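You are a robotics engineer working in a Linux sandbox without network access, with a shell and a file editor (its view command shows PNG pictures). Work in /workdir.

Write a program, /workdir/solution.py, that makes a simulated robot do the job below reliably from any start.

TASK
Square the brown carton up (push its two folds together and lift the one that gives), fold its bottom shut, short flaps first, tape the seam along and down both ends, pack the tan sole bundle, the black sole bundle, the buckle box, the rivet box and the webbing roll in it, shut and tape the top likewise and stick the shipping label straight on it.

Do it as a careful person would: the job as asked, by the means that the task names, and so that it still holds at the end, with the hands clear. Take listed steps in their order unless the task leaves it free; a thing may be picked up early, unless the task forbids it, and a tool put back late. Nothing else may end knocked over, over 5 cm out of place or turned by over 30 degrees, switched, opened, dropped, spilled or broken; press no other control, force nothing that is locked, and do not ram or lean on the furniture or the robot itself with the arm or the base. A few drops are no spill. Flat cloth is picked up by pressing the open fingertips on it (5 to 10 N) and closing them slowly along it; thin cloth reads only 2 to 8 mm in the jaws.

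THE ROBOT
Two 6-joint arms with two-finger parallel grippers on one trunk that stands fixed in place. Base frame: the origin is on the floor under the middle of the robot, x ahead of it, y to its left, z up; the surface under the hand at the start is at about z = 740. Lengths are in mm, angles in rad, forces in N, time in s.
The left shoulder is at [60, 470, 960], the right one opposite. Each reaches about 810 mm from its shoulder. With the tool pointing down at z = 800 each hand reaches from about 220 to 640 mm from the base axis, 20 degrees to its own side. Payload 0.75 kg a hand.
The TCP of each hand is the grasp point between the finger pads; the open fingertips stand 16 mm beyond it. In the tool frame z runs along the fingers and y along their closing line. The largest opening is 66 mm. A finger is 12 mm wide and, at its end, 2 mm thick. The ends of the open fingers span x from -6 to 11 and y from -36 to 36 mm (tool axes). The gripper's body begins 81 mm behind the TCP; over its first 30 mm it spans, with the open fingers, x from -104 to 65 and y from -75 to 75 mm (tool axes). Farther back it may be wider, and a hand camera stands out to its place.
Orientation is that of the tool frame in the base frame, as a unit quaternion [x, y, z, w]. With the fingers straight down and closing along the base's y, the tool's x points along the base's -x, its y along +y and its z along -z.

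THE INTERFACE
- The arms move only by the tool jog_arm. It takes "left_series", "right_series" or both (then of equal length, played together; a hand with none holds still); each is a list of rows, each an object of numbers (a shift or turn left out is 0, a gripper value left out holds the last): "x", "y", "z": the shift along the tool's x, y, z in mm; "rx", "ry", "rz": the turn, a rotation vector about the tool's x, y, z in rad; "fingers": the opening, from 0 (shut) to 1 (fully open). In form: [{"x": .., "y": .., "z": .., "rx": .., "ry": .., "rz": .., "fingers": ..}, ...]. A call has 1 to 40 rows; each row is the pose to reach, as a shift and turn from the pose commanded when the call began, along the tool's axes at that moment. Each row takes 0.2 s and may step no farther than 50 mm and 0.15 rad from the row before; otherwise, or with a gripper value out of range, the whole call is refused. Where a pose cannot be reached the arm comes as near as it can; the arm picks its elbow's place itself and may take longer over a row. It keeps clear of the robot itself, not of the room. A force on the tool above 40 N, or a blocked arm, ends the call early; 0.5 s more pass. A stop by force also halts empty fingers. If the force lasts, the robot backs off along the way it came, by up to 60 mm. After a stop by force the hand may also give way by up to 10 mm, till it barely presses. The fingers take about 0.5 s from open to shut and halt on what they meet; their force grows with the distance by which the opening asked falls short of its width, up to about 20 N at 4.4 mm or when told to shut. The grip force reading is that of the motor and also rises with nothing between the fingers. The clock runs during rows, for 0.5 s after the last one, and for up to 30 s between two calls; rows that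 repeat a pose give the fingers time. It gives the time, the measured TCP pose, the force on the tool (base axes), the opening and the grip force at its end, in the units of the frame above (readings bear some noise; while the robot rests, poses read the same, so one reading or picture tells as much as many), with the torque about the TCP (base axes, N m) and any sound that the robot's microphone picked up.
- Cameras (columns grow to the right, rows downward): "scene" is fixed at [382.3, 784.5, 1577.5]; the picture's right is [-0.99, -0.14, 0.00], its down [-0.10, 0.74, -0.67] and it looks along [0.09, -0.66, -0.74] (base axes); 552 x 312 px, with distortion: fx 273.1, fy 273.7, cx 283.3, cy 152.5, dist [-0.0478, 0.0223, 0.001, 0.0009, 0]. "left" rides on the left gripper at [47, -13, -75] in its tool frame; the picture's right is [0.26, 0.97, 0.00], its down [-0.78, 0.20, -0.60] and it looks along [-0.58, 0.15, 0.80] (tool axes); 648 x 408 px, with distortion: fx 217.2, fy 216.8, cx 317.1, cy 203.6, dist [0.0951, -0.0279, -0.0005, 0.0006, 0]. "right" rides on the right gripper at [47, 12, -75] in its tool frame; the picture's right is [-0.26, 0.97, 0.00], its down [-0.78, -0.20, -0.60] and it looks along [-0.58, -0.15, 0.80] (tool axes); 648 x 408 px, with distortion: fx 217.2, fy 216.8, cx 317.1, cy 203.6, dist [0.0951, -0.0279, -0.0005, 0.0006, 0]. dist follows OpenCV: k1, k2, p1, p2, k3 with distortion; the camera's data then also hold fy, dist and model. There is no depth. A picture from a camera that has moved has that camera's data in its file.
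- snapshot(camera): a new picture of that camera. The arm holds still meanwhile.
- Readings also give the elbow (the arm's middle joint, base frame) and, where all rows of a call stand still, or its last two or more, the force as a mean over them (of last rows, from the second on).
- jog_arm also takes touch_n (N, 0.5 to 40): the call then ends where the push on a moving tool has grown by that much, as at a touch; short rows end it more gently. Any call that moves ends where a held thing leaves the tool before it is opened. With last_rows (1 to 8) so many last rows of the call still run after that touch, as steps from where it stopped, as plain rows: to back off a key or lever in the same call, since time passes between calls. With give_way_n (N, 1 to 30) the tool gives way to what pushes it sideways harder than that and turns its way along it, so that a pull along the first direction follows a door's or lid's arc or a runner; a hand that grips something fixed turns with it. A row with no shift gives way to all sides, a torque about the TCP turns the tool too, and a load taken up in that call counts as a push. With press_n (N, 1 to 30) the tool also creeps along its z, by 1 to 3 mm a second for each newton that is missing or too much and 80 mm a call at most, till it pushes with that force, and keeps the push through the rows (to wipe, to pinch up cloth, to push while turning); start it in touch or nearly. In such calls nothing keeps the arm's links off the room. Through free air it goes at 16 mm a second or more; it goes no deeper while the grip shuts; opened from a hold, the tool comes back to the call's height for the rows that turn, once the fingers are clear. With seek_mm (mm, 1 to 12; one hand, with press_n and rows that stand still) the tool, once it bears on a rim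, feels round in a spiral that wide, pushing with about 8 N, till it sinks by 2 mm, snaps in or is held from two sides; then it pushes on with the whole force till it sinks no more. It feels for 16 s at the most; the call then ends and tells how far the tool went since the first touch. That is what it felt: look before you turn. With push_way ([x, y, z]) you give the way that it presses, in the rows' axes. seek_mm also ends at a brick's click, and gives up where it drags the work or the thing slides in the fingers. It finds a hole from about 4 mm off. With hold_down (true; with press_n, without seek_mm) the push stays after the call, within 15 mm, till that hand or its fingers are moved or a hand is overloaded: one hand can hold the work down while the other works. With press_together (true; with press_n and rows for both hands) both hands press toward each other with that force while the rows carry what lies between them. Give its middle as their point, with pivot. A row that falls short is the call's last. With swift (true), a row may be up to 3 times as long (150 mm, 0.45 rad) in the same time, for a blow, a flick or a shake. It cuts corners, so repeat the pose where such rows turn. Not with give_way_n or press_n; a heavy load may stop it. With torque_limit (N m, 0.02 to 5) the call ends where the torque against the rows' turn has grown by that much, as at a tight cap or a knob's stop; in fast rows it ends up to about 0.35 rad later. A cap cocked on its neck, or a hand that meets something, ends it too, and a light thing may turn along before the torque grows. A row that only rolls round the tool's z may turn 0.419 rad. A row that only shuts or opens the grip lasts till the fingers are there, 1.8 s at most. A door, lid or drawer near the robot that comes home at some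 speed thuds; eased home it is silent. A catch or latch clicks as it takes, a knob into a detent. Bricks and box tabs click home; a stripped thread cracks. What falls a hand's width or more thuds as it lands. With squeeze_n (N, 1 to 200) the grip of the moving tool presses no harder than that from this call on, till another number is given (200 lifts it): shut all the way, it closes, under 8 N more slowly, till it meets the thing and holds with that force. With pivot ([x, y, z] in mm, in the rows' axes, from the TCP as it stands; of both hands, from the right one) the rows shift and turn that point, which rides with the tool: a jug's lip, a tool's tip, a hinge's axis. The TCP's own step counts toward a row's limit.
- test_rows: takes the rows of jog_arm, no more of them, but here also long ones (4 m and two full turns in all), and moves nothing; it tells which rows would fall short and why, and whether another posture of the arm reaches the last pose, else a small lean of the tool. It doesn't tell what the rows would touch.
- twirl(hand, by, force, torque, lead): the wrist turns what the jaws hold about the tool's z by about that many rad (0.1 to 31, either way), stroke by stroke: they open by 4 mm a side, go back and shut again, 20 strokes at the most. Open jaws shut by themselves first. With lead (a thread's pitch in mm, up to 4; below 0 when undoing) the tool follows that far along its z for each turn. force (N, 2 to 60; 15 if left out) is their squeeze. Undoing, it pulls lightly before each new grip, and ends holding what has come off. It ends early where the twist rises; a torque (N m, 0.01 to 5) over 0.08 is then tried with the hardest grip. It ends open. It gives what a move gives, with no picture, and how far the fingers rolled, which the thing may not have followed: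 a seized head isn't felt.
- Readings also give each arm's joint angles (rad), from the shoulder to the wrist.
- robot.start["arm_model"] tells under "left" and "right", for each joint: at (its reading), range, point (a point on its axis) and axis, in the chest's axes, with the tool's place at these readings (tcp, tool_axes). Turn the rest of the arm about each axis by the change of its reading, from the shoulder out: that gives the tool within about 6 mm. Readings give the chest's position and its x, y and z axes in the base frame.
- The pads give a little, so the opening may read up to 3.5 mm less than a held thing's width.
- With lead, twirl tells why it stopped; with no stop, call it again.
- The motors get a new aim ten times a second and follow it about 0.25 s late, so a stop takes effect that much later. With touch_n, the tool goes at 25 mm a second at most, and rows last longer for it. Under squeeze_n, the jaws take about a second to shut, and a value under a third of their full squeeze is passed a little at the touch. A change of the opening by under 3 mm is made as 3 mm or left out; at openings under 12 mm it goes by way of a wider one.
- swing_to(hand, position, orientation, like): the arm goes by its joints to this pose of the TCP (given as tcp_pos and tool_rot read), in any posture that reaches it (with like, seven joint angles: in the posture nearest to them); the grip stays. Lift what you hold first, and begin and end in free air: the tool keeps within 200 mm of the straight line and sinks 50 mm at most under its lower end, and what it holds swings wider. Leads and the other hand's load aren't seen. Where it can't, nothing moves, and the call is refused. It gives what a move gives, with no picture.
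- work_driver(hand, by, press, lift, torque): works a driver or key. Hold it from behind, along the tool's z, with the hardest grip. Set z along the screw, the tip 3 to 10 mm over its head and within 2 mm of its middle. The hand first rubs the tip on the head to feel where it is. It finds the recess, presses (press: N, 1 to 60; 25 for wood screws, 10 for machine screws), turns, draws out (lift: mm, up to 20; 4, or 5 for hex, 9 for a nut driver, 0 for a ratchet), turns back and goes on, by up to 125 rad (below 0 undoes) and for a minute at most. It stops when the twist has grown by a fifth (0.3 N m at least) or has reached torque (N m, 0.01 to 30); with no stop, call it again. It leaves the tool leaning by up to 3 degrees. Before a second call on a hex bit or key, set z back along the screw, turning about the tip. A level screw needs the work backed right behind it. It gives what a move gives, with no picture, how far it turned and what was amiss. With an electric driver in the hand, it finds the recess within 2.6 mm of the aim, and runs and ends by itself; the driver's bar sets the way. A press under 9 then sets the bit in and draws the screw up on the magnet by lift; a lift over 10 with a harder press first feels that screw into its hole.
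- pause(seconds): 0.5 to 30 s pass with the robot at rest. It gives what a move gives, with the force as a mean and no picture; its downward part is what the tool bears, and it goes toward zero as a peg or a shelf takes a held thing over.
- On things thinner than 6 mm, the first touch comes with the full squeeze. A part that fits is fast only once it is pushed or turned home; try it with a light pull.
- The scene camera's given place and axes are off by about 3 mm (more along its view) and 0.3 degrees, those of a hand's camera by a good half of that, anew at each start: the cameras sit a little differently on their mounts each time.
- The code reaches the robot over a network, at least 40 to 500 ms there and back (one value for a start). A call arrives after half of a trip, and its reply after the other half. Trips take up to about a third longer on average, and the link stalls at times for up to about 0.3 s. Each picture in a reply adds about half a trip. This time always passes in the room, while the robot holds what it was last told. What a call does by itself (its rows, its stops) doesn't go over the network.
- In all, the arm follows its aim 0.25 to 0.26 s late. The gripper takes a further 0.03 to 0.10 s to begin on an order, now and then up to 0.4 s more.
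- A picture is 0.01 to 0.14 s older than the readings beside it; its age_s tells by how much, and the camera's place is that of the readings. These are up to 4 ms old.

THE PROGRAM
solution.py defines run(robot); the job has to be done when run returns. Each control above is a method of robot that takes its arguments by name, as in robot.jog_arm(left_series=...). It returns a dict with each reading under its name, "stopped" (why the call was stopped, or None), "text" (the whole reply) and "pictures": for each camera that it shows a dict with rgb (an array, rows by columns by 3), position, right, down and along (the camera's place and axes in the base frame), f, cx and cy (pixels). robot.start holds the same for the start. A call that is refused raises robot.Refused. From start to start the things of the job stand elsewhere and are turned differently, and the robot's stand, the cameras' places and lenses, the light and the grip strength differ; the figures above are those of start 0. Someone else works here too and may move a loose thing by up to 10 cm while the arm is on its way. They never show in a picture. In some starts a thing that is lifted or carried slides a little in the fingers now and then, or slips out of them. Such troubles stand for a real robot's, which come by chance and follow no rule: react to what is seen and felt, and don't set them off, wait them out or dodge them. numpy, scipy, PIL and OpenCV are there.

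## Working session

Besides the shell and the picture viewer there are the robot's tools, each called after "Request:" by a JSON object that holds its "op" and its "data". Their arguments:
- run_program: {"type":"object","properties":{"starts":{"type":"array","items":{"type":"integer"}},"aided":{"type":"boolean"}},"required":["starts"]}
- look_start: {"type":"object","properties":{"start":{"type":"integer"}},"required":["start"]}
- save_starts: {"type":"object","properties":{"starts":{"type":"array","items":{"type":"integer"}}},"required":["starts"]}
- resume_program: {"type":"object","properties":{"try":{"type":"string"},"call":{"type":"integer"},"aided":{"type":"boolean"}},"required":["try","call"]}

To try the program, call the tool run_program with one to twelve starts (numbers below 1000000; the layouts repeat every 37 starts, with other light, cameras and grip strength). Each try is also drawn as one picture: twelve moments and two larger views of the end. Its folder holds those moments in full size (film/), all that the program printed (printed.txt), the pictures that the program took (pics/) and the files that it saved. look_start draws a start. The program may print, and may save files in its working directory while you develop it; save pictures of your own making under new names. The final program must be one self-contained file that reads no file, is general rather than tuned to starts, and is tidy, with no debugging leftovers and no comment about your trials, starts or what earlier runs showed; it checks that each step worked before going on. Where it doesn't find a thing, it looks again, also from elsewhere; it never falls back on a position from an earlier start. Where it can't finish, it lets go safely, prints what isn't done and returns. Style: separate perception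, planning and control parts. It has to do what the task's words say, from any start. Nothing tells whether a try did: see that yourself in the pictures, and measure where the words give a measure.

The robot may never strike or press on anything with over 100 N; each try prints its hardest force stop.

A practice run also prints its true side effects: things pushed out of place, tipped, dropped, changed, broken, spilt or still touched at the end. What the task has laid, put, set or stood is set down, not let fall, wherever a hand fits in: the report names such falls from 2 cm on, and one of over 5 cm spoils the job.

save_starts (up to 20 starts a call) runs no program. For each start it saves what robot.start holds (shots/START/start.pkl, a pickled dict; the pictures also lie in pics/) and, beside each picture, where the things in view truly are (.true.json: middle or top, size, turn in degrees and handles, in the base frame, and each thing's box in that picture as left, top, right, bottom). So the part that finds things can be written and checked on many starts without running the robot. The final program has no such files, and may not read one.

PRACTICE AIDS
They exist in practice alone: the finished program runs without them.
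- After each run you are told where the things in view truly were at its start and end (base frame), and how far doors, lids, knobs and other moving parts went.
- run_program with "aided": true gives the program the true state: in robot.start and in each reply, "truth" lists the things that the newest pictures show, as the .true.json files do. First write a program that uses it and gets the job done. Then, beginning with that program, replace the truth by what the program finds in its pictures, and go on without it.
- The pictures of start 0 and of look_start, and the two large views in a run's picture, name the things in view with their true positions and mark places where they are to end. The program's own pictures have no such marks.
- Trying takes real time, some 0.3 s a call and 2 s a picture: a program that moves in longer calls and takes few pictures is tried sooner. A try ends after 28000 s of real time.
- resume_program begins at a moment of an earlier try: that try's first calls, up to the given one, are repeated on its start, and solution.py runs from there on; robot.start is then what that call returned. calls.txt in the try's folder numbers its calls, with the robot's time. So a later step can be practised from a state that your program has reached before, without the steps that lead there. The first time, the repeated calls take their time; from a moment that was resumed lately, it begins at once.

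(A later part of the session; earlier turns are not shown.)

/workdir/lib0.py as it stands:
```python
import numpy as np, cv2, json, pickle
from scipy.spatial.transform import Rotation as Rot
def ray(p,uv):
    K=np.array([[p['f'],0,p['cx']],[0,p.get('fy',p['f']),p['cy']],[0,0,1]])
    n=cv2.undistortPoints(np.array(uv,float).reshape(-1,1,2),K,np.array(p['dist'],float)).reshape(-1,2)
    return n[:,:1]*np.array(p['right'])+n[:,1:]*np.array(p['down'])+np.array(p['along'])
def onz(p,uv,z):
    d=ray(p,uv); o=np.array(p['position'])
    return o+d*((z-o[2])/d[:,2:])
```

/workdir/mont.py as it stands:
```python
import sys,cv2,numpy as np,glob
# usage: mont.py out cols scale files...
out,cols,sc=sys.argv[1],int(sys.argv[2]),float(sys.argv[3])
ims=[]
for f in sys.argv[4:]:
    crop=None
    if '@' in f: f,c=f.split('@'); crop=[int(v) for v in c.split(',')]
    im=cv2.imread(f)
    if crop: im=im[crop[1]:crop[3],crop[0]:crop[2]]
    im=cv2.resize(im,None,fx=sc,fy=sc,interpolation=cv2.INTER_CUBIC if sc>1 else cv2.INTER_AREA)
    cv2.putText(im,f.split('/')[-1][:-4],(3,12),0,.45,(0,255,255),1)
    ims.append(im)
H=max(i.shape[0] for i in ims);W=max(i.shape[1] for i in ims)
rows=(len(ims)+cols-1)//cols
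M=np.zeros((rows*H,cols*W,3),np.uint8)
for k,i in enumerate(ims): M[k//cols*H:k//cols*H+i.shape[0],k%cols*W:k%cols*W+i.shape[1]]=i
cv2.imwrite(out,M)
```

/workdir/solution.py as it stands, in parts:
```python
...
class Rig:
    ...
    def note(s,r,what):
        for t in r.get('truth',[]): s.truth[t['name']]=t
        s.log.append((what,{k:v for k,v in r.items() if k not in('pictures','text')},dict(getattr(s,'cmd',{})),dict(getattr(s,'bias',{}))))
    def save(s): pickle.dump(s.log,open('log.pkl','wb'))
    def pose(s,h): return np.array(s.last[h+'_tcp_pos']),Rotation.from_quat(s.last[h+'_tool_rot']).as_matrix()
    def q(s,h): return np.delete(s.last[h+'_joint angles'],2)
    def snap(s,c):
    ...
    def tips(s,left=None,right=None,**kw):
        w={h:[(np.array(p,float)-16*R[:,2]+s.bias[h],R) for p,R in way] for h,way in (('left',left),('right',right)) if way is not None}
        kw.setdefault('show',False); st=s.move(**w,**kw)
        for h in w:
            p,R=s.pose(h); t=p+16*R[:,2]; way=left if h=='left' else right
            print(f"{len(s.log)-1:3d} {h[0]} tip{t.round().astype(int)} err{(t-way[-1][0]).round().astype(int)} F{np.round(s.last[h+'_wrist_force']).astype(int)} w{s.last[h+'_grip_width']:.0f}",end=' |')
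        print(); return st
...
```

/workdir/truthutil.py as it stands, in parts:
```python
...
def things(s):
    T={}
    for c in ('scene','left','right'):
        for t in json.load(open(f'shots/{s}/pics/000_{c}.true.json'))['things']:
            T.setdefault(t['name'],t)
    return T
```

View /workdir/v/a.png

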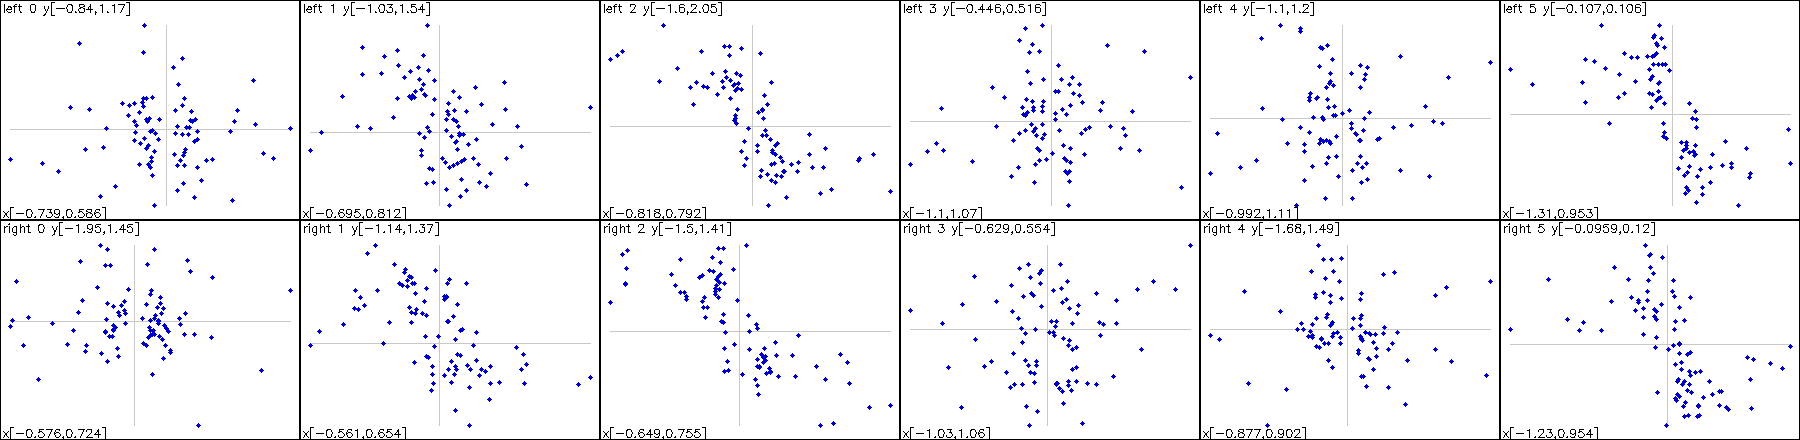

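```bash
cd /workdir; cat > src/kin.py <<'E'
import numpy as np
import cv2
from scipy.optimize import least_squares
from scipy.spatial.transform import Rotation

# ======================================================================
# Geometry.  Poses are 4 x 4 matrices in mm; angles are degrees, except joint angles.
# ======================================================================

SIDE = {'left': 1.0, 'right': -1.0}
UPPER_ARM, FOREARM, HAND, ELBOW_OFFSET, REACH = 305.8, 300.0, 199.7, 0.1965, 596.0
TIP = 16.0
JOINT_RANGE = np.array([[-3.054, 3.054], [-1.815, 1.221], [0.035, 3.106],
                        [-3.054, 3.054], [-1.832, 2.199], [-3.054, 3.054]])


class Trouble(Exception):
    """A step cannot be carried out or did not work."""


def vec(*values):
    return np.array(values, float)


def unit(v):
    return np.asarray(v, float) / np.linalg.norm(v)


def cos(degrees):
    return np.cos(np.radians(degrees))


def sin(degrees):
    return np.sin(np.radians(degrees))


def wrap(angle, period=360.0):
    return (angle + period / 2) % period - period / 2


def shift(x=0.0, y=0.0, z=0.0):
    T = np.eye(4)
    T[:3, 3] = x, y, z
    return T


def spin(axis, degrees):
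    T = np.eye(4)
    a, b = (axis + 1) % 3, (axis + 2) % 3
    T[a, a] = T[b, b] = cos(degrees)
    T[b, a] = sin(degrees)
    T[a, b] = -T[b, a]
    return T


def rx(degrees):
    return spin(0, degrees)


def ry(degrees):
    return spin(1, degrees)


def rz(degrees):
    return spin(2, degrees)


def frame(R, p):
    T = np.eye(4)
    T[:3, :3], T[:3, 3] = R, p
    return T


def inv(T):
    return frame(T[:3, :3].T, -T[:3, :3].T @ T[:3, 3])


def place(T, points):
    return np.asarray(points, float) @ T[:3, :3].T + T[:3, 3]


def nudge(six):
    """The pose for a shift and a rotation vector."""
    return frame(cv2.Rodrigues(np.array(six[3:], float))[0], six[:3])


def as_six(T):
    return np.r_[T[:3, 3], Rotation.from_matrix(T[:3, :3]).as_rotvec()]


def heading(T):
    return float(np.degrees(np.arctan2(T[1, 0], T[0, 0])))


def tool(point, fingers, camera, back=TIP):
    """The tool pose with the fingertips at a point, pointing along `fingers`, camera side towards `camera`."""
    z = unit(fingers)
    x = unit(np.asarray(camera, float) - z * np.dot(camera, z))
    return frame(np.column_stack([x, np.cross(z, x), z]), np.asarray(point, float) - back * z)


def tip_of(T):
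    return T[:3, 3] + TIP * T[:3, 2]


def shoulder(side):
    return vec(60.0, 470.0 * SIDE[side], 960.0)


def chain(side, q):
    """Frames of the upper arm, forearm, rolled forearm and tool for six joint angles."""
    s, d = -SIDE[side], np.degrees(q)
    upper = shift(*shoulder(side)) @ rz(s * d[0]) @ ry(d[1] + np.degrees(ELBOW_OFFSET))
    fore = upper @ shift(z=UPPER_ARM) @ ry(d[2] - np.degrees(ELBOW_OFFSET))
    wrist = fore @ shift(z=FOREARM) @ rz(s * d[3])
    return upper, fore, wrist, wrist @ ry(d[4]) @ rz(s * d[5]) @ shift(z=HAND)


def forward(side, q):
    return chain(side, q)[3]


def inverse(side, T):
    """Both wrist solutions (elbow up) for a tool pose; none when it is out of reach."""
    s = -SIDE[side]
    w = T[:3, 3] - T[:3, 2] * HAND - shoulder(side)
    reach = np.linalg.norm(w)
    if not 120 < reach < REACH:
        return []
    c = (reach ** 2 - UPPER_ARM ** 2 - FOREARM ** 2) / (2 * UPPER_ARM * FOREARM)
    bend = np.arccos(c)
    upper = np.arctan2(np.hypot(w[0], w[1]), w[2]) - np.arctan2(FOREARM * np.sin(bend), UPPER_ARM + FOREARM * c)
    waist = np.arctan2(w[1], w[0])
    M = (rz(np.degrees(waist)) @ ry(np.degrees(upper + bend))).T @ frame(T[:3, :3], 0)
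    pitch = np.arccos(np.clip(M[2, 2], -1, 1))
    return [vec(s * waist, upper - ELBOW_OFFSET, bend + ELBOW_OFFSET, s * np.arctan2(k * M[1, 2], k * M[0, 2]),
                k * pitch, s * np.arctan2(k * M[2, 1], -k * M[2, 0])) for k in (1, -1)]


def nearest_posture(side, T, q):
    """The joint angles for a pose that follow on from q without a jump, or None."""
    found = [q + wrap(a - q, 2 * np.pi) for a in inverse(side, T)]
    return min(found, key=lambda a: np.abs(a - q).sum()) if found else None


def joint_margin(q):
    return float(min((q - JOINT_RANGE[:, 0]).min(), (JOINT_RANGE[:, 1] - q).min()))


def joint_axes(side, q):
    """Axis and a point of each joint, the link frames, for six joint angles."""
    upper, fore, wrist, hand = links = chain(side, q)
    s = -SIDE[side]
    axes = np.array([vec(0, 0, s), upper[:3, 1], upper[:3, 1], s * fore[:3, 2], wrist[:3, 1], s * hand[:3, 2]])
    return axes, np.array([T[:3, 3] for T in (upper, upper, fore, wrist, wrist, wrist)]), links


def gravity_levers(side, q):
    """For each joint, the gravity torque of a unit lever along the upper arm, forearm, tool z and tool x."""
    axes, _, (upper, fore, _, hand) = joint_axes(side, q)
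    along = np.array([upper[:3, 2], fore[:3, 2], hand[:3, 2], hand[:3, 0]])
    levers = axes @ np.cross(along, vec(0, 0, -1)).T
    levers[2:, 0] = levers[3:, 1] = 0
    return levers


def between(A, B, share, about=TIP):
    """A pose part of the way from A to B, with the point `about` mm beyond the TCP going straight."""
    A, B = A @ shift(z=about), B @ shift(z=about)
    return A @ nudge(as_six(inv(A) @ B) * share) @ shift(z=-about)
E
cat > src/control.py <<'E'


# ======================================================================
# Control: soft arms made to follow poses
# ======================================================================

FRICTION_BAND = vec(0.005, 0.010, 0.008, 0.003, 0.0023, 0.005)
SAG = np.array([[0, 0, 0, 0], [0.0165, 0.010, 0.0024, 0], [0, 0.0098, 0.0022, 0],
                [0, 0, 0.009, 0], [0, 0, 0.005, 0], [0, 0, 0, 0]])
ROW_TIME, ROW_SHIFT, ROW_TURN = 0.2, 32.0, 0.10


class Arm:
    """One arm: turns wanted tool poses into commands that allow for sag and joint friction."""

    def __init__(self, side, reading):
        self.side = side
        self.bias = np.zeros(6)
        self.way = np.zeros(6)
        self.read(reading)
        self.rejoin()

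    def read(self, reading):
        self.q = np.delete(reading[self.side + '_joint angles'], 2)
        self.force = np.array(reading[self.side + '_wrist_force'])
        self.width = reading[self.side + '_grip_width']
        self.q = nearest_posture(self.side, frame(Rotation.from_quat(reading[self.side + '_tool_rot']).as_matrix(),
                                                  reading[self.side + '_tcp_pos']), self.q) if False else self.q

    def sag(self, q):
        return (SAG * gravity_levers(self.side, q)).sum(1)

    def misread(self, q):
        return np.zeros(6)

    @property
    def pose(self):
        """Where the tool is believed to be."""
        return forward(self.side, self.q + self.misread(self.q))

    @property
    def lag(self):
        """How far the fingertips are from where they were sent."""
        return tip_of(self.pose) - tip_of(self.goal)

    def rejoin(self):
        """Take the present place as the goal, as after a stop."""
        self.goal, self.q_goal = self.pose, self.q.copy()
        self.command = forward(self.side, self.q - self.sag(self.q) + self.bias)

    def postures(self, poses):
        """The joint readings to aim for along a list of poses."""
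        q, found = self.q_goal + self.misread(self.q_goal), []
        for T in poses:
            after = nearest_posture(self.side, T, q)
            if after is None or joint_margin(after) < 0.03 or np.abs(after - q).max() > 0.9:
                raise Trouble(f'the {self.side} arm cannot reach {np.round(T[:3, 3])}')
            q = after
            found.append(q - self.misread(q))
        return found

    def rows(self, poses, fingers):
        start, rows = inv(self.command), []
        for T, q in zip(poses, self.postures(poses)):
            self.way = np.clip(self.way + (q - self.q_goal) / 0.0015, -1, 1)
            self.goal, self.q_goal = T, q
            self.command = forward(self.side, q - self.sag(q) + FRICTION_BAND * self.way + self.bias)
            rows.append(dict(zip(('x', 'y', 'z', 'rx', 'ry', 'rz'), as_six(start @ self.command).tolist())))
            if fingers is not None:
                rows[-1]['fingers'] = float(np.clip(fingers / 66.0, 0, 1))
        return rows

    def learn(self, gain):
        """Fold the error left after a move through free air into later commands."""
        self.bias += gain * np.clip(self.q_goal - self.q, -0.05, 0.05)


class Rig:
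    """Both arms and the cameras."""

    def __init__(self, robot):
        self.robot = robot
        self.arms = {side: Arm(side, robot.start) for side in SIDE}
        self.reply = robot.start

    def take(self, reply):
        self.reply = reply
        for arm in self.arms.values():
            arm.read(reply)

    def picture(self, camera):
        return self.robot.snapshot(camera=camera)['pictures'][camera]

    def play(self, tracks, fingers=None, **options):
        """Run equally long lists of poses, one row each.  Returns why it stopped early, or None."""
        fingers = fingers if isinstance(fingers, dict) else dict.fromkeys(tracks, fingers)
        for side, track in tracks.items():
            self.arms[side].postures(track)
        for first in range(0, len(next(iter(tracks.values()))), 40):
            series = {side + '_series': self.arms[side].rows(track[first:first + 40], fingers.get(side))
                      for side, track in tracks.items()}
            self.take(self.robot.jog_arm(**series, **options))
            stopped = self.reply['stopped'] or ('short of its goal' if 'out of reach' in self.reply['text'] else None)
            if stopped:
                for side in tracks:
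                    self.arms[side].rejoin()
                return stopped
        return None

    def move(self, left=None, right=None, speed=160.0, free=False, fingers=None, **options):
        """Go through waypoints with one hand or both in step; `free` says that nothing is touched at the end."""
        ways = {side: way if isinstance(way, list) else [way]
                for side, way in (('left', left), ('right', right)) if way is not None}
        count = max(len(way) for way in ways.values())
        ways = {side: [self.arms[side].goal] + way + way[-1:] * (count - len(way)) for side, way in ways.items()}
        step = min(ROW_SHIFT, speed * ROW_TIME)
        turn = min(ROW_TURN, step / 100)
        tracks = {side: [] for side in ways}
        for k in range(count):
            gaps = [as_six(inv(way[k]) @ way[k + 1]) for way in ways.values()]
            n = max(1, *(int(np.ceil(max(np.linalg.norm(g[:3]) / step, np.linalg.norm(g[3:]) / turn))) for g in gaps))
            for side, way in ways.items():
                tracks[side] += [between(way[k], way[k + 1], i / n) for i in range(1, n + 1)]
        stopped = self.play(tracks, fingers, **options)
        if free and not stopped:
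            for side in ways:
                self.arms[side].learn(0.7)
        return stopped

    def go(self, side, way, **options):
        return self.move(**{side: way}, **options)

    def settle(self, *sides):
        """Work off the remaining error of hands that hang free."""
        for _ in range(3):
            late = [side for side in sides if np.linalg.norm(self.arms[side].lag) > 1.5]
            if not late:
                break
            self.move(**{side: self.arms[side].goal for side in late}, free=True)

    def grip(self, side, width, rows=3, **options):
        self.play({side: [self.arms[side].goal] * rows}, width, **options)
        return self.arms[side].width

    def swing(self, side, T, flipped=False):
        """Go by the joints to a pose in free air, in the chosen wrist posture."""
        arm, found = self.arms[side], inverse(side, T)
        if not found or joint_margin(found[flipped]) < 0.03:
            raise Trouble(f'the {side} arm cannot reach {np.round(T[:3, 3])}')
        q = found[flipped] - arm.misread(found[flipped])
        arm.way = np.sign(q - arm.q)
        aim = q - arm.sag(q) + FRICTION_BAND * arm.way
        command = forward(side, aim)
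        self.take(self.robot.swing_to(hand=side, position=command[:3, 3].tolist(), like=np.insert(aim, 2, 0).tolist(),
                                      orientation=Rotation.from_matrix(command[:3, :3]).as_quat().tolist()))
        arm.goal, arm.q_goal, arm.command, arm.bias = T, q, command, np.zeros(6)
        arm.learn(0.7)
E
python3 - <<'E'
s=open('/workdir/src/control.py').read()
a=s.index("        self.q = nearest_posture(self.side, frame(Rot"); b=s.index("    def sag")
s=s[:a]+"\n"+s[b:]
open('/workdir/src/control.py','w').write(s)
E
cat > src/dev.py <<'E'


import pickle, os, sys, copy
np.set_printoptions(precision=1, suppress=True, linewidth=200)
RESUME = None
class Spy:
    """dev proxy: counts calls, logs replies and state"""
    def __init__(s, robot):
        s.r = robot; s.Refused = robot.Refused; s.start = robot.start; s.n = 0; s.truth = {}; s.log = []; s.rig = None; s.now={}
        s.see(robot.start, 'start', {})
    def see(s, r, name, kw):
        s.now = {t['name']: t for t in r.get('truth', [])}
        s.truth.update(s.now)
        pics = r.get('pictures', {})
        for c, p in pics.items():
            if not MOCK: cv2.imwrite(f'p{s.n:03d}_{c}.png', np.ascontiguousarray(p['rgb'][:, :, ::-1]))
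        e = {k: v for k, v in r.items() if k != 'pictures'}
        e['cams'] = {c: {k: v for k, v in p.items() if k != 'rgb'} for c, p in pics.items()}
        s.log.append(dict(n=s.n, name=name, reply=e, arms=copy.deepcopy({h: a.__dict__ for h, a in s.rig.arms.items()}) if s.rig else None))
        extra = [l for l in r.get('text', '').split('\n') if not l.startswith(('t:', 'left_', 'right_', 'chest', 'left joints', 'right joints', 'taken'))]
        if extra and name != 'start': print(f'   !!{s.n}', ' / '.join(extra)[:230])
    def __getattr__(s, name):
        def call(**kw):
            r = getattr(s.r, name)(**kw); s.n += 1; s.see(r, name, kw); return r
        return call
def show(*sides, tag=''):
    out = f'{spy.n:3d} {tag}'
    for h in sides:
        a = g.arms[h]
        out += f' {h[0]} tip{tip_of(a.pose).round().astype(int)} lag{a.lag.round().astype(int)} F{a.force.round().astype(int)} w{a.width:.0f}'
    print(out)
def box(tag=''):
    T = spy.now
    print(f'{spy.n:3d} {tag} box:', ' '.join(f"{''.join(w[0] for w in n.split()[2:])}={t['now']:.0f}" for n, t in sorted(T.items()) if 'now' in t),
          (T['brown carton inside']['top'], T['brown carton inside']['yaw']) if 'brown carton inside' in T else '')
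def mark(name, **extra):
    state = dict(n=spy.n, rig={k: v for k, v in g.__dict__.items() if k != 'robot'}, truth=spy.truth, extra=extra)
    state['rig'] = dict(state['rig'], arms={h: a.__dict__ for h, a in g.arms.items()}, reply=None)
    pickle.dump(state, open(f'mark_{name}.pkl', 'wb')); print(f'== mark {name} at call {spy.n}')
MOCK = False
def run(robot):
    global g, spy, L, R, S
    spy = Spy(robot); g = Rig(spy); spy.rig = g; S = {}
    if RESUME:
        state = pickle.load(open(f'/workdir/runs/{RESUME[0]}/mark_{RESUME[1]}.pkl', 'rb'))
        for h, d in state['rig'].pop('arms').items(): g.arms[h].__dict__.update(d)
        state['rig'].pop('reply'); g.__dict__.update(state['rig'])
        spy.n = state['n']; spy.truth = dict(state['truth'], **spy.truth); S = state['extra']
        if MOCK: robot.adopt(g)
    L, R = g.arms['left'], g.arms['right']
    try: main()
    except Trouble as e:
        import traceback; print('TROUBLE', e, [f.lineno for f in traceback.extract_tb(sys.exc_info()[2]) if f.name == 'main'], traceback.extract_tb(sys.exc_info()[2])[1].line)
    finally: pickle.dump(spy.log, open('log.pkl', 'wb'))
E
cat > b.sh <<'E'
#!/bin/bash
# build dev solution: parts + dev + stdin
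cd /workdir; cat > exp.py; cat src/kin.py $(ls src/percept.py src/plan.py 2>/dev/null) src/control.py $(ls src/job.py 2>/dev/null) src/dev.py exp.py > solution.py
E
cat > mock.py <<'E'
import sys,pickle,os,numpy as np
sys.path.insert(0,'/workdir')
ns={}
exec(compile(open('/workdir/solution.py').read(),'/workdir/solution.py','exec'),ns); ns['MOCK']=True
from scipy.spatial.transform import Rotation
class M:
    class Refused(Exception): pass
    def __init__(s,start):
        s.start=pickle.load(open(f'/workdir/shots/{start}/start.pkl','rb'))
        import truthutil
        s.start['truth']=list(truthutil.things(start).values()); s.w={'left':66,'right':66}
    def adopt(s,g): s.start['truth']=list(ns['spy'].truth.values())
    def rep(s):
        r=dict(s.start); r['pictures']={}; r['text']='t:'
        for h,a in ns['g'].arms.items():
            r[h+'_joint angles']=list(np.insert(a.q_goal,2,0)); r[h+'_grip_width']=s.w[h]
        return r
    def jog_arm(s,**k):
        for h in s.w:
            prev=np.eye(4)
            for r in k.get(h+'_series',[]):
                T=ns['nudge'](np.array([r[a] for a in ('x','y','z','rx','ry','rz')])); d=ns['as_six'](ns['inv'](prev)@T); prev=T
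                if np.linalg.norm(d[:3])>50 or np.linalg.norm(d[3:])>.15: print('ROW TOO LONG',d)
                if 'fingers' in r: s.w[h]=r['fingers']*66
        return s.rep()
    def swing_to(s,hand,position,orientation,like=None):
        r=s.rep(); a=ns['g'].arms[hand]; q=np.delete(like,2); r[hand+'_joint angles']=list(np.insert(q+a.sag(q)-ns['FRICTION_BAND']*a.way,2,0)); return r
    def pause(s,seconds): return s.rep()
    def snapshot(s,camera): return dict(s.start,text='')
m=M(int(sys.argv[1]) if len(sys.argv)>1 else 0)
os.chdir('/tmp'); ns['run'](m)
E
cat > src/job.py <<'E'


def touch_down(rig, sides, depth):
    """Lower the hands until they rest on something; returns the fingertip heights there."""
    start = {s: rig.arms[s].goal for s in sides}
    found, gone = {}, 0.0
    while len(found) < len(sides) and gone < depth:
        gone += 3.0
        rig.move(**{s: shift(z=-gone) @ start[s] for s in sides if s not in found}, speed=20)
        for s in sides:
            if s not in found and rig.arms[s].lag[2] > 3.0:
                found[s] = tip_of(rig.arms[s].pose)[2]
    return found
E
./b.sh <<'E'
def main():
    def Lt(y,z,t,x=440): return tool((x,y,z),(0,-sin(t),-cos(t)),(0,1,0))
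    def Rt(y,z,t,x=440): return tool((x,y,z),(0,sin(t),-cos(t)),(0,-1,0))
    yl=210; yr=-170
    g.move(Lt(yl+15,900,10),Rt(yr-15,900,10),free=True); show('left','right')
    g.move(Lt(yl+15,756,10),Rt(yr-15,756,10),free=True); show('left','right')
    g.settle('left','right'); show('left','right')
    z=touch_down(g,SIDE,30); print(z); show('left','right')
    if MOCK: z={'left':740,'right':740}
    zl,zr=z['left']+2,z['right']+2
    g.move(Lt(yl+15,zl,10),Rt(yr-15,zr,10),speed=20); show('left','right')
    g.picture('left'); g.picture('right')
    mark('down',zl=zl,zr=zr)
    for d in (8,4,0,-4,-8):
        g.move(Lt(yl+6+d,zl,10),Rt(yr-6-d,zr,10),speed=20); show('left','right')
    box()
    for a in (4,8,15,30,45,60,75,90):
        y1=yl-2-120*(1-cos(a)); y2=y1-220-160*cos(a)+4
        g.move(Lt(y1,zl,min(45,10+max(0,a-30))),Rt(y2,zr+160*sin(a),10),speed=30); show('left','right'); box()
        if a in(8,45,90): g.picture('right'); g.picture('scene')
    mark('up')
    g.move(right=Rt(y2-30,960,10),speed=50); box()
    g.picture('scene'); box()
E
python3 mock.py 1 2>&1 | tail -5; grep -n "joint angles" runs/008_start1/printed.txt | head -1; python3 -c "
import pickle
print(pickle.load(open('runs/008_start1/log.pkl','rb'))[3][1]['left_joint angles'])"
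```

```text
   !!34 
== mark up at call 34
 35  box: bbf=0 btf=0 bw=178 fbf=0 lbf=0 ltf=0 lw=2 rbf=-0 ([395.0, 100.0, 823.0], -90.0)
   !!36 
 36  box: bbf=0 btf=0 bw=178 fbf=0 lbf=0 ltf=0 lw=2 rbf=-0 ([395.0, 100.0, 823.0], -90.0)Traceback (most recent call last):
  File "<string>", line 3, in <module>
    print(pickle.load(open('runs/008_start1/log.pkl','rb'))[3][1]['left_joint angles'])
          ~~~~~~~~~~~~~~~~~~~~~~~~~~~~~~~~~~~~~~~~~~~~~~~~~~~~~~~^^^^^^^^^^^^^^^^^^^^^
KeyError: 'left_joint angles'
```

Request:
{"op": "run_program", "data": {"starts": [1], "aided": true}}

```text
start 1: the program ran to its end; ended at 36 s after 32 calls; force stops 3, the hardest at 44 N; side effects: tape gun is still touched; picture: runs/009_start1/film.png
truly, at the start (base frame, mm): tan sole bundle middle [405.0, -250.0, 768.0], turned -87.0 degrees; brown carton inside top [395.0, 100.0, 823.0], turned -90.0 degrees; black sole bundle middle [405.0, -340.0, 768.0], turned -87.0 degrees; buckle box middle [560.0, -242.0, 767.0], turned -94.0 degrees; rivet box middle [560.0, -320.0, 765.0], turned -94.0 degrees; webbing roll middle [545.0, -403.0, 761.0], turned -90.0 degrees; shipping label middle [525.0, 460.0, 824.0], turned -90.0 degrees; brown carton right bottom flap middle [353.0, -90.0, 745.0], turned to -0.0 degrees (shut 90.0, open 0.0); brown carton back bottom flap middle [349.0, -60.0, 751.0], turned to 0.0 degrees (shut 90.0, open 0.0); brown carton back wall middle [440.0, -60.0, 751.0], turned to 178.0 degrees (shut 90.0, open 0.0); sample board middle [470.0, -325.0, 744.0], turned -90.0 degrees; brown carton left bottom flap middle [353.0, 130.0, 748.0], turned to 0.0 degrees (shut 90.0, open 0.0); brown carton front bottom flap middle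 [349.0, 100.0, 742.0], turned to 0.0 degrees (shut 90.0, open 0.0); brown carton back top flap middle [531.0, -60.0, 751.0], turned to 0.0 degrees (shut 90.0, open 0.0); brown carton left wall middle [440.0, 130.0, 748.0], turned to 2.0 degrees (shut 90.0, open 0.0); brown carton left top flap middle [527.0, 130.0, 748.0], turned to 0.0 degrees (shut 90.0, open 0.0)
truly, at the end (base frame, mm): brown carton middle [468.0, 50.0, 743.0], turned -91.0 degrees; tan sole bundle middle [405.0, -250.0, 768.0], turned -87.0 degrees; brown carton inside top [424.0, 51.0, 825.0], turned -91.0 degrees; black sole bundle middle [405.0, -340.0, 768.0], turned -87.0 degrees; buckle box middle [560.0, -243.0, 767.0], turned -92.0 degrees; rivet box middle [560.0, -320.0, 765.0], turned -94.0 degrees; webbing roll middle [545.0, -403.0, 761.0], turned -90.0 degrees; shipping label middle [525.0, 460.0, 824.0], turned -90.0 degrees; brown carton left wall middle [469.0, 80.0, 749.0], turned to 2.0 degrees (shut 90.0, open 0.0); brown carton left top flap middle [556.0, 79.0, 749.0], turned to 0.2 degrees (shut 90.0, open 0.0); red tape gun middle [454.0, 311.0, 778.0], turned 0.0 degrees; brown carton left bottom flap middle [381.0, 81.0, 749.0], turned to 0.1 degrees (shut 90.0, open 0.0); brown carton front top flap middle [560.0, 49.0, 743.0], turned to 0.1 degrees (shut 90.0, open 0.0); brown carton front bottom flap middle [377.0, 51.0, 743.0], turned to 0.3 degrees (shut 90.0, open 0.0); tape and label board middle [460.0, 385.0, 744.0], turned -90.0 degrees; brown carton back wall middle [467.0, -110.0, 754.0], turned to 178.0 degrees (shut 90.0, open 0.0)
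truly, parts that move: brown carton right bottom flap turns from 90 (shut) to 0 (open) degrees: -0 at the start, -0 to -0 on the way, -0 at the end; brown carton back bottom flap turns from 90 (shut) to 0 (open) degrees: 0 at the start, 0 to 0 on the way, 0 at the end; brown carton back wall turns from 90 (shut) to 0 (open) degrees: 178 at the start, 177.9 to 178 on the way, 178 at the end; brown carton left bottom flap turns from 90 (shut) to 0 (open) degrees: 0 at the start, 0 to 0.1 on the way, 0.1 at the end; brown carton front bottom flap turns from 90 (shut) to 0 (open) degrees: 0 at the start, 0 to 0.3 on the way, 0.3 at the end; brown carton back top flap turns from 90 (shut) to 0 (open) degrees: 0 at the start, 0 to 0 on the way, 0 at the end; brown carton left wall turns from 90 (shut) to 0 (open) degrees: 2 at the start, 2 to 2.1 on the way, 2 at the end; brown carton left top flap turns from 90 (shut) to 0 (open) degrees: 0 at the start, 0 to 0.2 on the way, 0.2 at the end
 w66
 16  l tip[441 214 743] lag[ 1  6 -2] F[-5  5  2] w66 r tip[ 442 -175  743] lag[ 2 -7 -1] F[-4 -6  0] w66
 16  box: bw=178 ftf=0 lbf=0 ltf=0 lw=2 rtf=-0 rw=2 ([395.0, 98.0, 824.0], -89.0)
 17  l tip[441 215 742] lag[ 1  7 -2] F[-5  5  1] w66 r tip[ 442 -175  750] lag[ 2 -7 -4] F[ 1 -2 -3] w66
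 17  box: bw=178 ftf=0 lbf=0 ltf=0 lw=2 rtf=-0 rw=2 ([395.0, 100.0, 825.0], -89.0)
 18  l tip[442 214 743] lag[ 2  7 -1] F[-5  6  4] w66 r tip[ 441 -175  760] lag[ 1 -7 -6] F[ 0 -3 -3] w66
 18  box: bw=178 ftf=0 lbf=0 ltf=0 lw=2 rtf=-0 rw=2 ([395.0, 102.0, 828.0], -89.0)
 21  l tip[444 213 743] lag[ 4  9 -2] F[-5  7  3] w66 r tip[ 441 -174  780] lag[ 1 -8 -5] F[-1 -3 -4] w66
 21  box: bbf=0 bw=178 lbf=0 ltf=0 lw=2 rbf=-0 rw=2 ([396.0, 105.0, 834.0], -90.0)
 22  l tip[446 210 742] lag[ 6 18 -2] F[-5 10  4] w66 r tip[ 443 -174  817] lag[  3 -11  -6] F[ 0 -4 -2] w66
 22  box: bbf=0 bw=178 lbf=0 ltf=0 lw=2 rbf=-0 rw=2 ([399.0, 111.0, 843.0], -90.0)
 23  l tip[454 201 745] lag[14 29  1] F[-6 17 16] w64 r tip[ 448 -173  852] lag[  8 -17  -4] F[-1 -8 -2] w66
 23  box: bbf=0 btf=0 bw=178 lbf=0 ltf=0 lw=2 rbf=-0 rw=2 
   !!26 stops so far: 1, the hardest at 44 N / stopped in row 5 (left hand): the force on the tool passed its limit at 44 N (the readings are from after the stop); the commanded pose is now the measured one
 26  l tip[463 181 753] lag[0 0 0] F[ 2 -1  3] w66 r tip[ 461 -187  880] lag[0 0 0] F[1 0 2] w66
 26  box: bw=178 lbf=0 ltf=0 lw=2 rbf=-0 rtf=-0 rw=2 ([422.0, 99.0, 867.0], -90.0)
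   !!27 stops so far: 2, the hardest at 44 N / stopped in row 8 (left hand): the force on the tool passed its limit at 43 N (the readings are from after the stop); the commanded pose is now the measured one
 27  l tip[467 177 755] lag[0 0 0] F[ 1 -2 -1] w66 r tip[ 465 -192  887] lag[0 0 0] F[2 0 2] w66
 27  box: bw=178 lbf=0 ltf=0 lw=2 rbf=-0 rtf=-0 rw=2 ([427.0, 95.0, 871.0], -90.0)
   !!28 stops so far: 3, the hardest at 44 N / stopped in row 11 (left hand): the force on the tool passed its limit at 42 N (the readings are from after the stop); the commanded pose is now the measured one
 28  l tip[474 171 747] lag[0 0 0] F[-2  2  4] w65 r tip[ 469 -192  894] lag[0 0 0] F[2 1 1] w66
 28  box: bw=178 lbf=0 ltf=0 lw=2 rbf=-0 rtf=-0 rw=2 ([429.0, 94.0, 865.0], -90.0)
== mark up at call 30
   !!31 stops so far: 3, the hardest at 44 N
 31  box: bw=178 fbf=0 ftf=0 lbf=0 ltf=0 lw=2 ([424.0, 51.0, 825.0], -91.0)
 32  box: bw=178 fbf=0 lbf=0 ltf=0 lw=2 rw=2 ([424.0, 51.0, 825.0], -91.0)
```

```bash
cd /workdir; head -14 runs/009_start1/printed.txt | cut -c1-200; P=runs/009_start1; ls $P; python3 mont.py v/a.png 3 1 $P/p0{10,11}_*.png $P/p0{19,20,24,25}*.png
```

```text
  1  l tip[439 226 899] lag[-1  1 -1] F[-4  3 -1] w66 r tip[ 439 -186  899] lag[-1 -1 -1] F[-5 -2  0] w66
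  2  l tip[441 225 757] lag[1 0 1] F[ 0 -2  2] w66 r tip[ 440 -185  757] lag[0 0 1] F[1 1 1] w66
  2  l tip[441 225 757] lag[1 0 1] F[ 0 -2  2] w66 r tip[ 440 -185  757] lag[0 0 1] F[1 1 1] w66
{'left': np.float64(742.2237096320683), 'right': np.float64(741.739157155304)}
  8  l tip[440 225 742] lag[0 0 4] F[-6  3 12] w66 r tip[ 441 -184  742] lag[1 1 4] F[-1 -2  9] w66
  9  l tip[440 226 742] lag[ 0  1 -2] F[ 3 -2 -2] w66 r tip[ 439 -188  741] lag[-1 -3 -2] F[ 2  2 -2] w66
== mark down at call 11
 12  l tip[439 226 742] lag[-1  2 -2] F[-3  1 -1] w66 r tip[ 440 -187  743] lag[ 0 -3 -1] F[-1 -2  0] w66
 13  l tip[439 221 742] lag[-1  1 -2] F[-5  2  1] w66 r tip[ 440 -182  743] lag[ 0 -2 -1] F[-3 -3  2] w66
 14  l tip[439 217 742] lag[-1  1 -2] F[-4  3  1] w66 r tip[ 440 -177  743] lag[ 0 -1  0] F[-4 -4  1] w66
 15  l tip[440 215 743] lag[ 0  3 -1] F[-4  3  1] w66 r tip[ 442 -175  744] lag[ 2 -3  0] F[-4 -4  2] w66
 16  l tip[441 214 743] lag[ 1  6 -2] F[-5  5  2] w66 r tip[ 442 -175  743] lag[ 2 -7 -1] F[-4 -6  0] w66
 16  box: bw=178 ftf=0 lbf=0 ltf=0 lw=2 rtf=-0 rw=2 ([395.0, 98.0, 824.0], -89.0)
 17  l tip[441 215 742] lag[ 1  7 -2] F[-5  5  1] w66 r tip[ 442 -175  750] lag[ 2 -7 -4] F[ 1 -2 -3] w66
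calls.txt
film
film.png
log.pkl
mark_down.pkl
mark_up.pkl
p000_left.png
p000_right.png
p000_scene.png
p010_left.png
p011_right.png
p019_right.png
p020_scene.png
p024_right.png
p025_scene.png
p029_right.png
p030_scene.png
p032_scene.png
pics
printed.txt
solution.py
```

View /workdir/v/a.png

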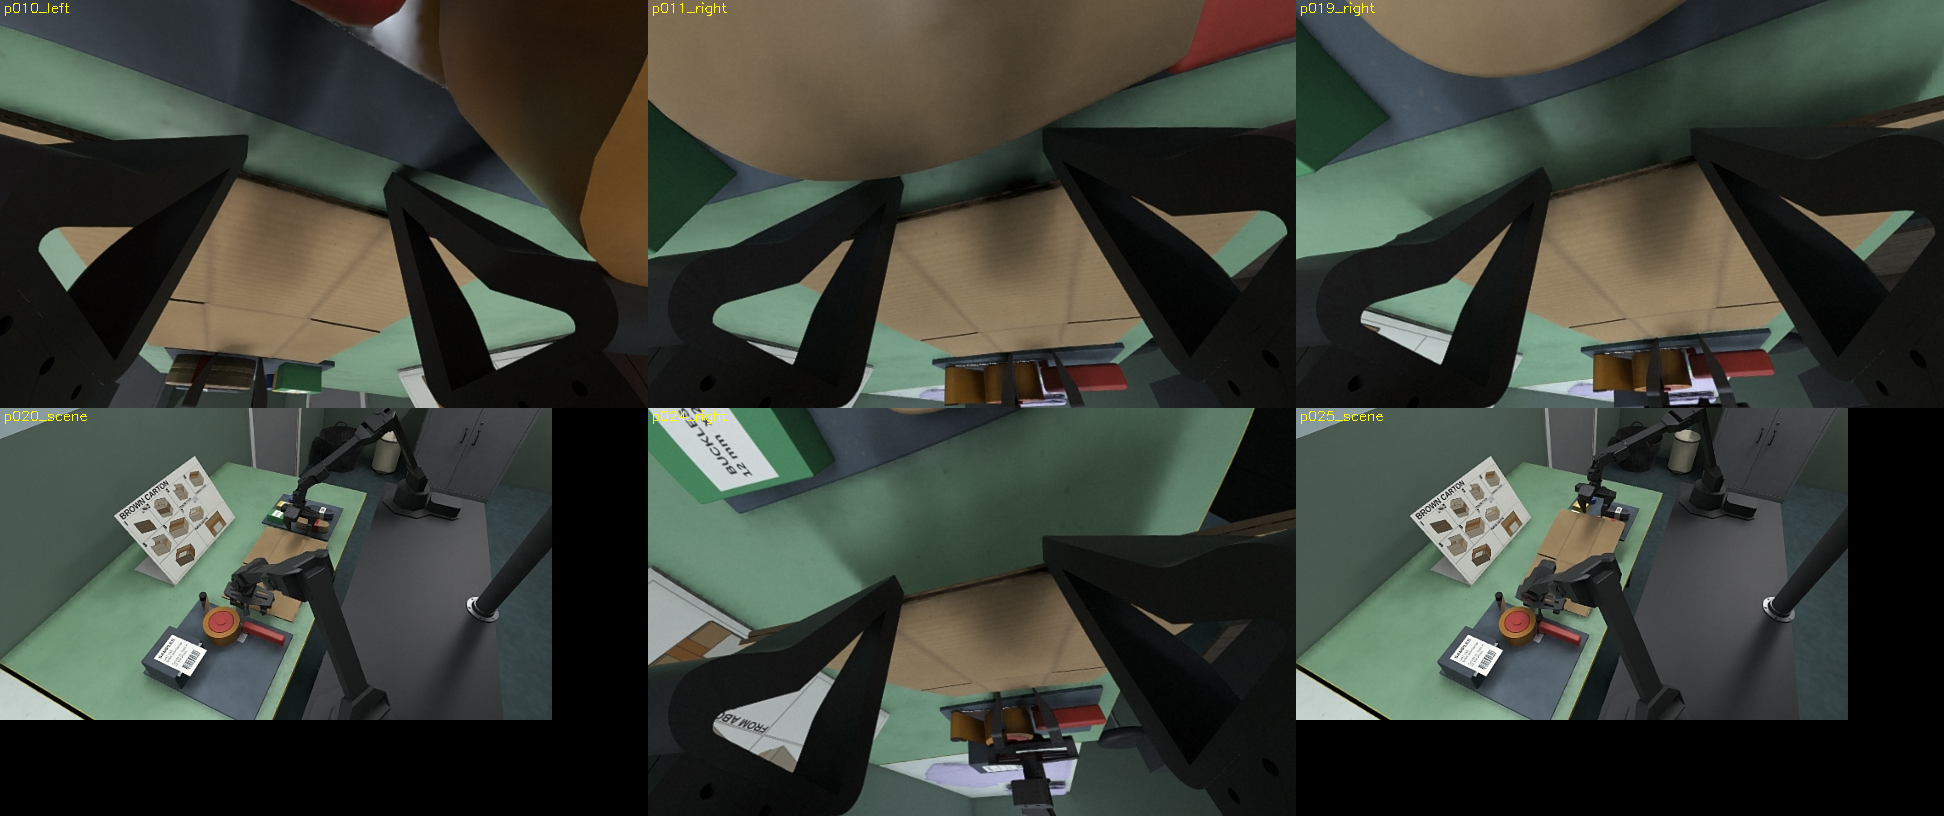

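```bash
cd /workdir; ./b.sh <<'E'
RESUME=('009_start1','down')
def main():
    def Lt(y,z,t,x=440): return tool((x,y,z),(0,-sin(t),-cos(t)),(0,1,0))
    def Rt(y,z,t,x=440): return tool((x,y,z),(0,sin(t),-cos(t)),(0,-1,0))
    yl=215; yr=-175; zl=S['zl']; zr=S['zr']
    for d in (0,6,12,18,24,30,36,42,50,60):
        if g.move(Lt(yl-d,zl,10+d*.3),Rt(yr+d,zr+min(d,20)*.6,10+d*.3),speed=20): break
        show('left','right'); box()
        if spy.now.get('brown carton left wall',{'now':0})['now']>15: break
    g.picture('right'); g.picture('scene'); box()
    mark('gave')
E
python3 mock.py 1 2>&1 | grep -i -E "trouble|error|LONG"
```

```text
(no output)
```

Request:
{"op": "resume_program", "data": {"try": "runs/009_start1", "call": 11, "aided": true}}

```text
start 1: the program ran to its end; ended at 23 s after 10 calls; force stops 1, the hardest at 44 N; side effects: carton right is still touched; carton left is still touched; picture: runs/010_start1/film.png
truly, at the start (base frame, mm): tan sole bundle middle [405.0, -250.0, 768.0], turned -87.0 degrees; brown carton inside top [395.0, 100.0, 823.0], turned -90.0 degrees; black sole bundle middle [405.0, -340.0, 768.0], turned -87.0 degrees; buckle box middle [560.0, -242.0, 767.0], turned -94.0 degrees; rivet box middle [560.0, -320.0, 765.0], turned -94.0 degrees; webbing roll middle [545.0, -403.0, 761.0], turned -90.0 degrees; shipping label middle [525.0, 460.0, 824.0], turned -90.0 degrees; brown carton right bottom flap middle [353.0, -90.0, 745.0], turned to -0.0 degrees (shut 90.0, open 0.0); brown carton back bottom flap middle [349.0, -60.0, 751.0], turned to 0.0 degrees (shut 90.0, open 0.0); brown carton back wall middle [440.0, -60.0, 751.0], turned to 178.0 degrees (shut 90.0, open 0.0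); sample board middle [470.0, -325.0, 744.0], turned -90.0 degrees; brown carton left bottom flap middle [353.0, 130.0, 748.0], turned to 0.0 degrees (shut 90.0, open 0.0); brown carton front bottom flap middle [349.0, 100.0, 742.0], turned to 0.0 degrees (shut 90.0, open 0.0); brown carton back top flap middle [531.0, -60.0, 751.0], turned to 0.0 degrees (shut 90.0, open 0.0); brown carton left wall middle [440.0, 130.0, 748.0], turned to 2.0 degrees (shut 90.0, open 0.0); brown carton left top flap middle [527.0, 130.0, 748.0], turned to 0.0 degrees (shut 90.0, open 0.0)
truly, at the end (base frame, mm): tan sole bundle middle [405.0, -250.0, 768.0], turned -87.0 degrees; brown carton inside top [409.0, 96.0, 823.0], turned -88.0 degrees; black sole bundle middle [405.0, -340.0, 768.0], turned -87.0 degrees; buckle box middle [560.0, -242.0, 767.0], turned -94.0 degrees; rivet box middle [560.0, -320.0, 765.0], turned -94.0 degrees; webbing roll middle [545.0, -403.0, 761.0], turned -90.0 degrees; shipping label middle [525.0, 460.0, 824.0], turned -90.0 degrees; brown carton left wall middle [452.0, 127.0, 748.0], turned to 2.0 degrees (shut 90.0, open 0.0); brown carton right wall middle [458.0, -93.0, 745.0], turned to 2.0 degrees (shut 90.0, open 0.0); red tape gun middle [453.0, 311.0, 778.0], turned 0.0 degrees; brown carton back wall middle [458.0, -63.0, 751.0], turned to 178.0 degrees (shut 90.0, open 0.0); brown carton left bottom flap middle [365.0, 125.0, 748.0], turned to 0.0 degrees (shut 90.0, open 0.0); brown carton left top flap middle [540.0, 130.0, 748.0], turned to 0.0 degrees (shut 90.0, open 0.0); brown carton right bottom flap middle [371.0, -95.0, 745.0], turned to -0.0 degrees (shut 90.0, open 0.0); sample board middle [470.0, -325.0, 744.0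], turned -90.0 degrees; brown carton front bottom flap middle [362.0, 95.0, 742.0], turned to 0.0 degrees (shut 90.0, open 0.0)
truly, parts that move: brown carton right bottom flap turns from 90 (shut) to 0 (open) degrees: -0 at the start, -0 to -0 on the way, -0 at the end; brown carton back bottom flap turns from 90 (shut) to 0 (open) degrees: 0 at the start, 0 to 0 on the way, 0 at the end; brown carton back wall turns from 90 (shut) to 0 (open) degrees: 178 at the start, 178 to 178 on the way, 178 at the end; brown carton left bottom flap turns from 90 (shut) to 0 (open) degrees: 0 at the start, 0 to 0 on the way, 0 at the end; brown carton front bottom flap turns from 90 (shut) to 0 (open) degrees: 0 at the start, 0 to 0 on the way, 0 at the end; brown carton back top flap turns from 90 (shut) to 0 (open) degrees: 0 at the start, 0 to 0 on the way, 0 at the end; brown carton left wall turns from 90 (shut) to 0 (open) degrees: 2 at the start, 2 to 2 on the way, 2 at the end; brown carton left top flap turns from 90 (shut) to 0 (open) degrees: 0 at the start, 0 to 0 on the way, 0 at the end
 12  l tip[439 216 743] lag[-1  1 -1] F[-4  3  1] w66 r tip[ 440 -177  743] lag[ 0 -2  0] F[-3 -3  2] w66
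 12  box: bw=178 fbf=0 lbf=0 ltf=0 lw=2 rtf=-0 rw=2 ([395.0, 100.0, 823.0], -90.0)
 13  l tip[441 213 743] lag[ 1  4 -1] F[-2  3  2] w66 r tip[ 440 -176  744] lag[ 0 -7 -3] F[ 2 -2 -3] w66
 13  box: bbf=0 btf=0 bw=178 lbf=0 ltf=0 lw=2 rtf=-0 rw=2 ([397.0, 98.0, 824.0], -90.0)
 14  l tip[443 213 743] lag[ 3 10 -1] F[-3  6  7] w65 r tip[ 444 -176  745] lag[  4 -13  -6] F[ 4 -2 -2] w66
 14  box: bbf=0 bw=178 lbf=0 ltf=0 lw=2 rtf=-0 rw=2 ([400.0, 98.0, 824.0], -90.0)
 15  l tip[444 213 743] lag[ 4 16 -1] F[-5 11 16] w64 r tip[ 445 -175  746] lag[  5 -18  -8] F[ 5 -4 -4] w66
 15  box: bbf=0 bw=178 lbf=0 ltf=0 lw=2 rtf=-0 rw=2 ([401.0, 98.0, 825.0], -90.0)
 16  l tip[444 212 744] lag[ 4 21  0] F[-8 15 18] w64 r tip[ 449 -176  747] lag[  9 -25  -8] F[ 5 -7 -2] w66
 16  box: bbf=0 bw=178 lbf=0 ltf=0 lw=2 rtf=-0 rw=2 ([403.0, 98.0, 826.0], -89.0)
 17  l tip[445 213 744] lag[ 5 28  0] F[-12  19  20] w64 r tip[ 452 -176  748] lag[ 12 -31  -8] F[  1 -12   2] w66
 17  box: bbf=0 bw=178 lbf=0 ltf=0 lw=2 rtf=-0 rw=2 ([405.0, 98.0, 826.0], -89.0)
 18  l tip[447 212 744] lag[ 7 33  0] F[-14  24  23] w63 r tip[ 455 -175  747] lag[ 15 -36  -9] F[  0 -16   1] w66
 18  box: bw=178 fbf=0 lbf=0 ltf=0 lw=2 rtf=-0 rw=2 ([407.0, 97.0, 827.0], -89.0)
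   !!19 stops so far: 1, the hardest at 44 N / stopped in row 2 (left hand): the force on the tool passed its limit at 44 N (the readings are from after the stop); the commanded pose is now the measured one
 21  box: bw=178 fbf=0 lbf=0 ltf=0 lw=2 rbf=-0 rw=2 ([409.0, 96.0, 823.0], -88.0)
== mark gave at call 21
```

```bash
cd /workdir; cat > an4.py <<'E'
exec(open('src/kin.py').read()); exec(open('src/control.py').read())
import pickle,sys
np.set_printoptions(precision=4,suppress=True,linewidth=170)
for run in sys.argv[1:]:
  L=pickle.load(open(f'runs/{run}/log.pkl','rb'))
  for e in L:
    if e['name']!='jog_arm' or e['reply']['stopped']: continue
    for h in SIDE:
        r=e['reply']; F=np.array(r[h+'_wrist_force'])
        if np.linalg.norm(F)<12: continue
        q=np.delete(r[h+'_joint angles'],2); a=e['arms'][h]
        A,O,links=joint_axes(h,q); p=links[3][:3,3]
        tau=np.cross(A,p-O)@F/1000+A@np.array(r[h+'_wrist_torque'])
        qc=nearest_posture(h,a['command'],q)
        d=q-qc-(SAG*gravity_levers(h,q)).sum(1)-a['bias']*0+a['bias']
        print(h[0],F,r[h+'_wrist_torque'],'tau',tau.round(2),'d',d.round(3))
E
python3 an4.py 010_start1
python3 - <<'E'
from lib0 import *
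p=pickle.load(open('/workdir/shots/0/start.pkl','rb'))
c=dict(p['pictures']['left'],position=[47,-13,-75],right=[.259,.966,0],down=[-.775,.208,-.597],along=[-.577,.155,.802])
R=Rot.from_quat(p['left_tool_rot']).as_matrix(); q=p['pictures']['left']
print([ (R.T@q[k]).round(4) for k in('right','down','along')], R.T@(q['position']-p['left_tcp_pos']))
for uv,y in (((244,136),-33),((244,157),-33),((108,368),-33),((100,150),-33),((392,174),33),((386,190),33),((430,395),33),((500,250),33)):
    d=ray(c,[uv])[0]; print(uv,(np.array(c['position'])+d*(y+13)/d[1]).round(1))
E
```

```text
l [-4.7 10.9 16.4] [0.37, -0.28, -0.08] tau [-2.91 -5.71 -0.1  -1.06  1.07 -0.14] d [-0.022 -0.012 -0.003 -0.033  0.019  0.002]
l [-8.4 15.4 18.2] [0.47, -0.35, -0.11] tau [-3.68 -5.51  1.6  -1.52  1.83 -0.2 ] d [-0.032 -0.018  0.003 -0.043  0.022  0.006]
l [-11.5  19.   19.6] [0.55, -0.43, -0.18] tau [-4.24 -5.34  2.96 -1.96  2.37 -0.29] d [-0.045 -0.022  0.009 -0.049  0.028  0.003]
r [  1.4 -12.4   1.6] [-0.19, 0.08, 0.52] tau [-4.74  0.4   1.78 -1.92  0.56 -0.47] d [-0.052 -0.004  0.007 -0.041  0.007 -0.003]
l [-13.5  24.3  22.9] [0.62, -0.35, -0.19] tau [-5.81 -5.99  3.87 -2.45  2.78 -0.29] d [-0.059 -0.024  0.01  -0.053  0.035 -0.003]
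r [  0.5 -15.7   1.1] [-0.29, 0.11, 0.6] tau [-5.75  1.17  2.87 -2.4   0.83 -0.54] d [-0.063 -0.004  0.006 -0.049  0.011 -0.007]
[array([0.2554, 0.9669, 0.0015]), array([-0.7752,  0.2056, -0.5973]), array([-0.5778,  0.1514,  0.802 ])] [ 47.08471874 -12.93287705 -75.44395239]
(244, 136) [  9.7 -33.   11.3]
(244, 157) [ -0.5 -33.   13.5]
(108, 368) [ -1.1 -33.  -61.5]
(100, 150) [ 31.  -33.  -51.5]
(392, 174) [ 8.2 33.  14.1]
(386, 190) [ 0.8 33.  11.6]
(430, 395) [-16.   33.  -57.4]
(500, 250) [ 22.   33.  -42.7]
```

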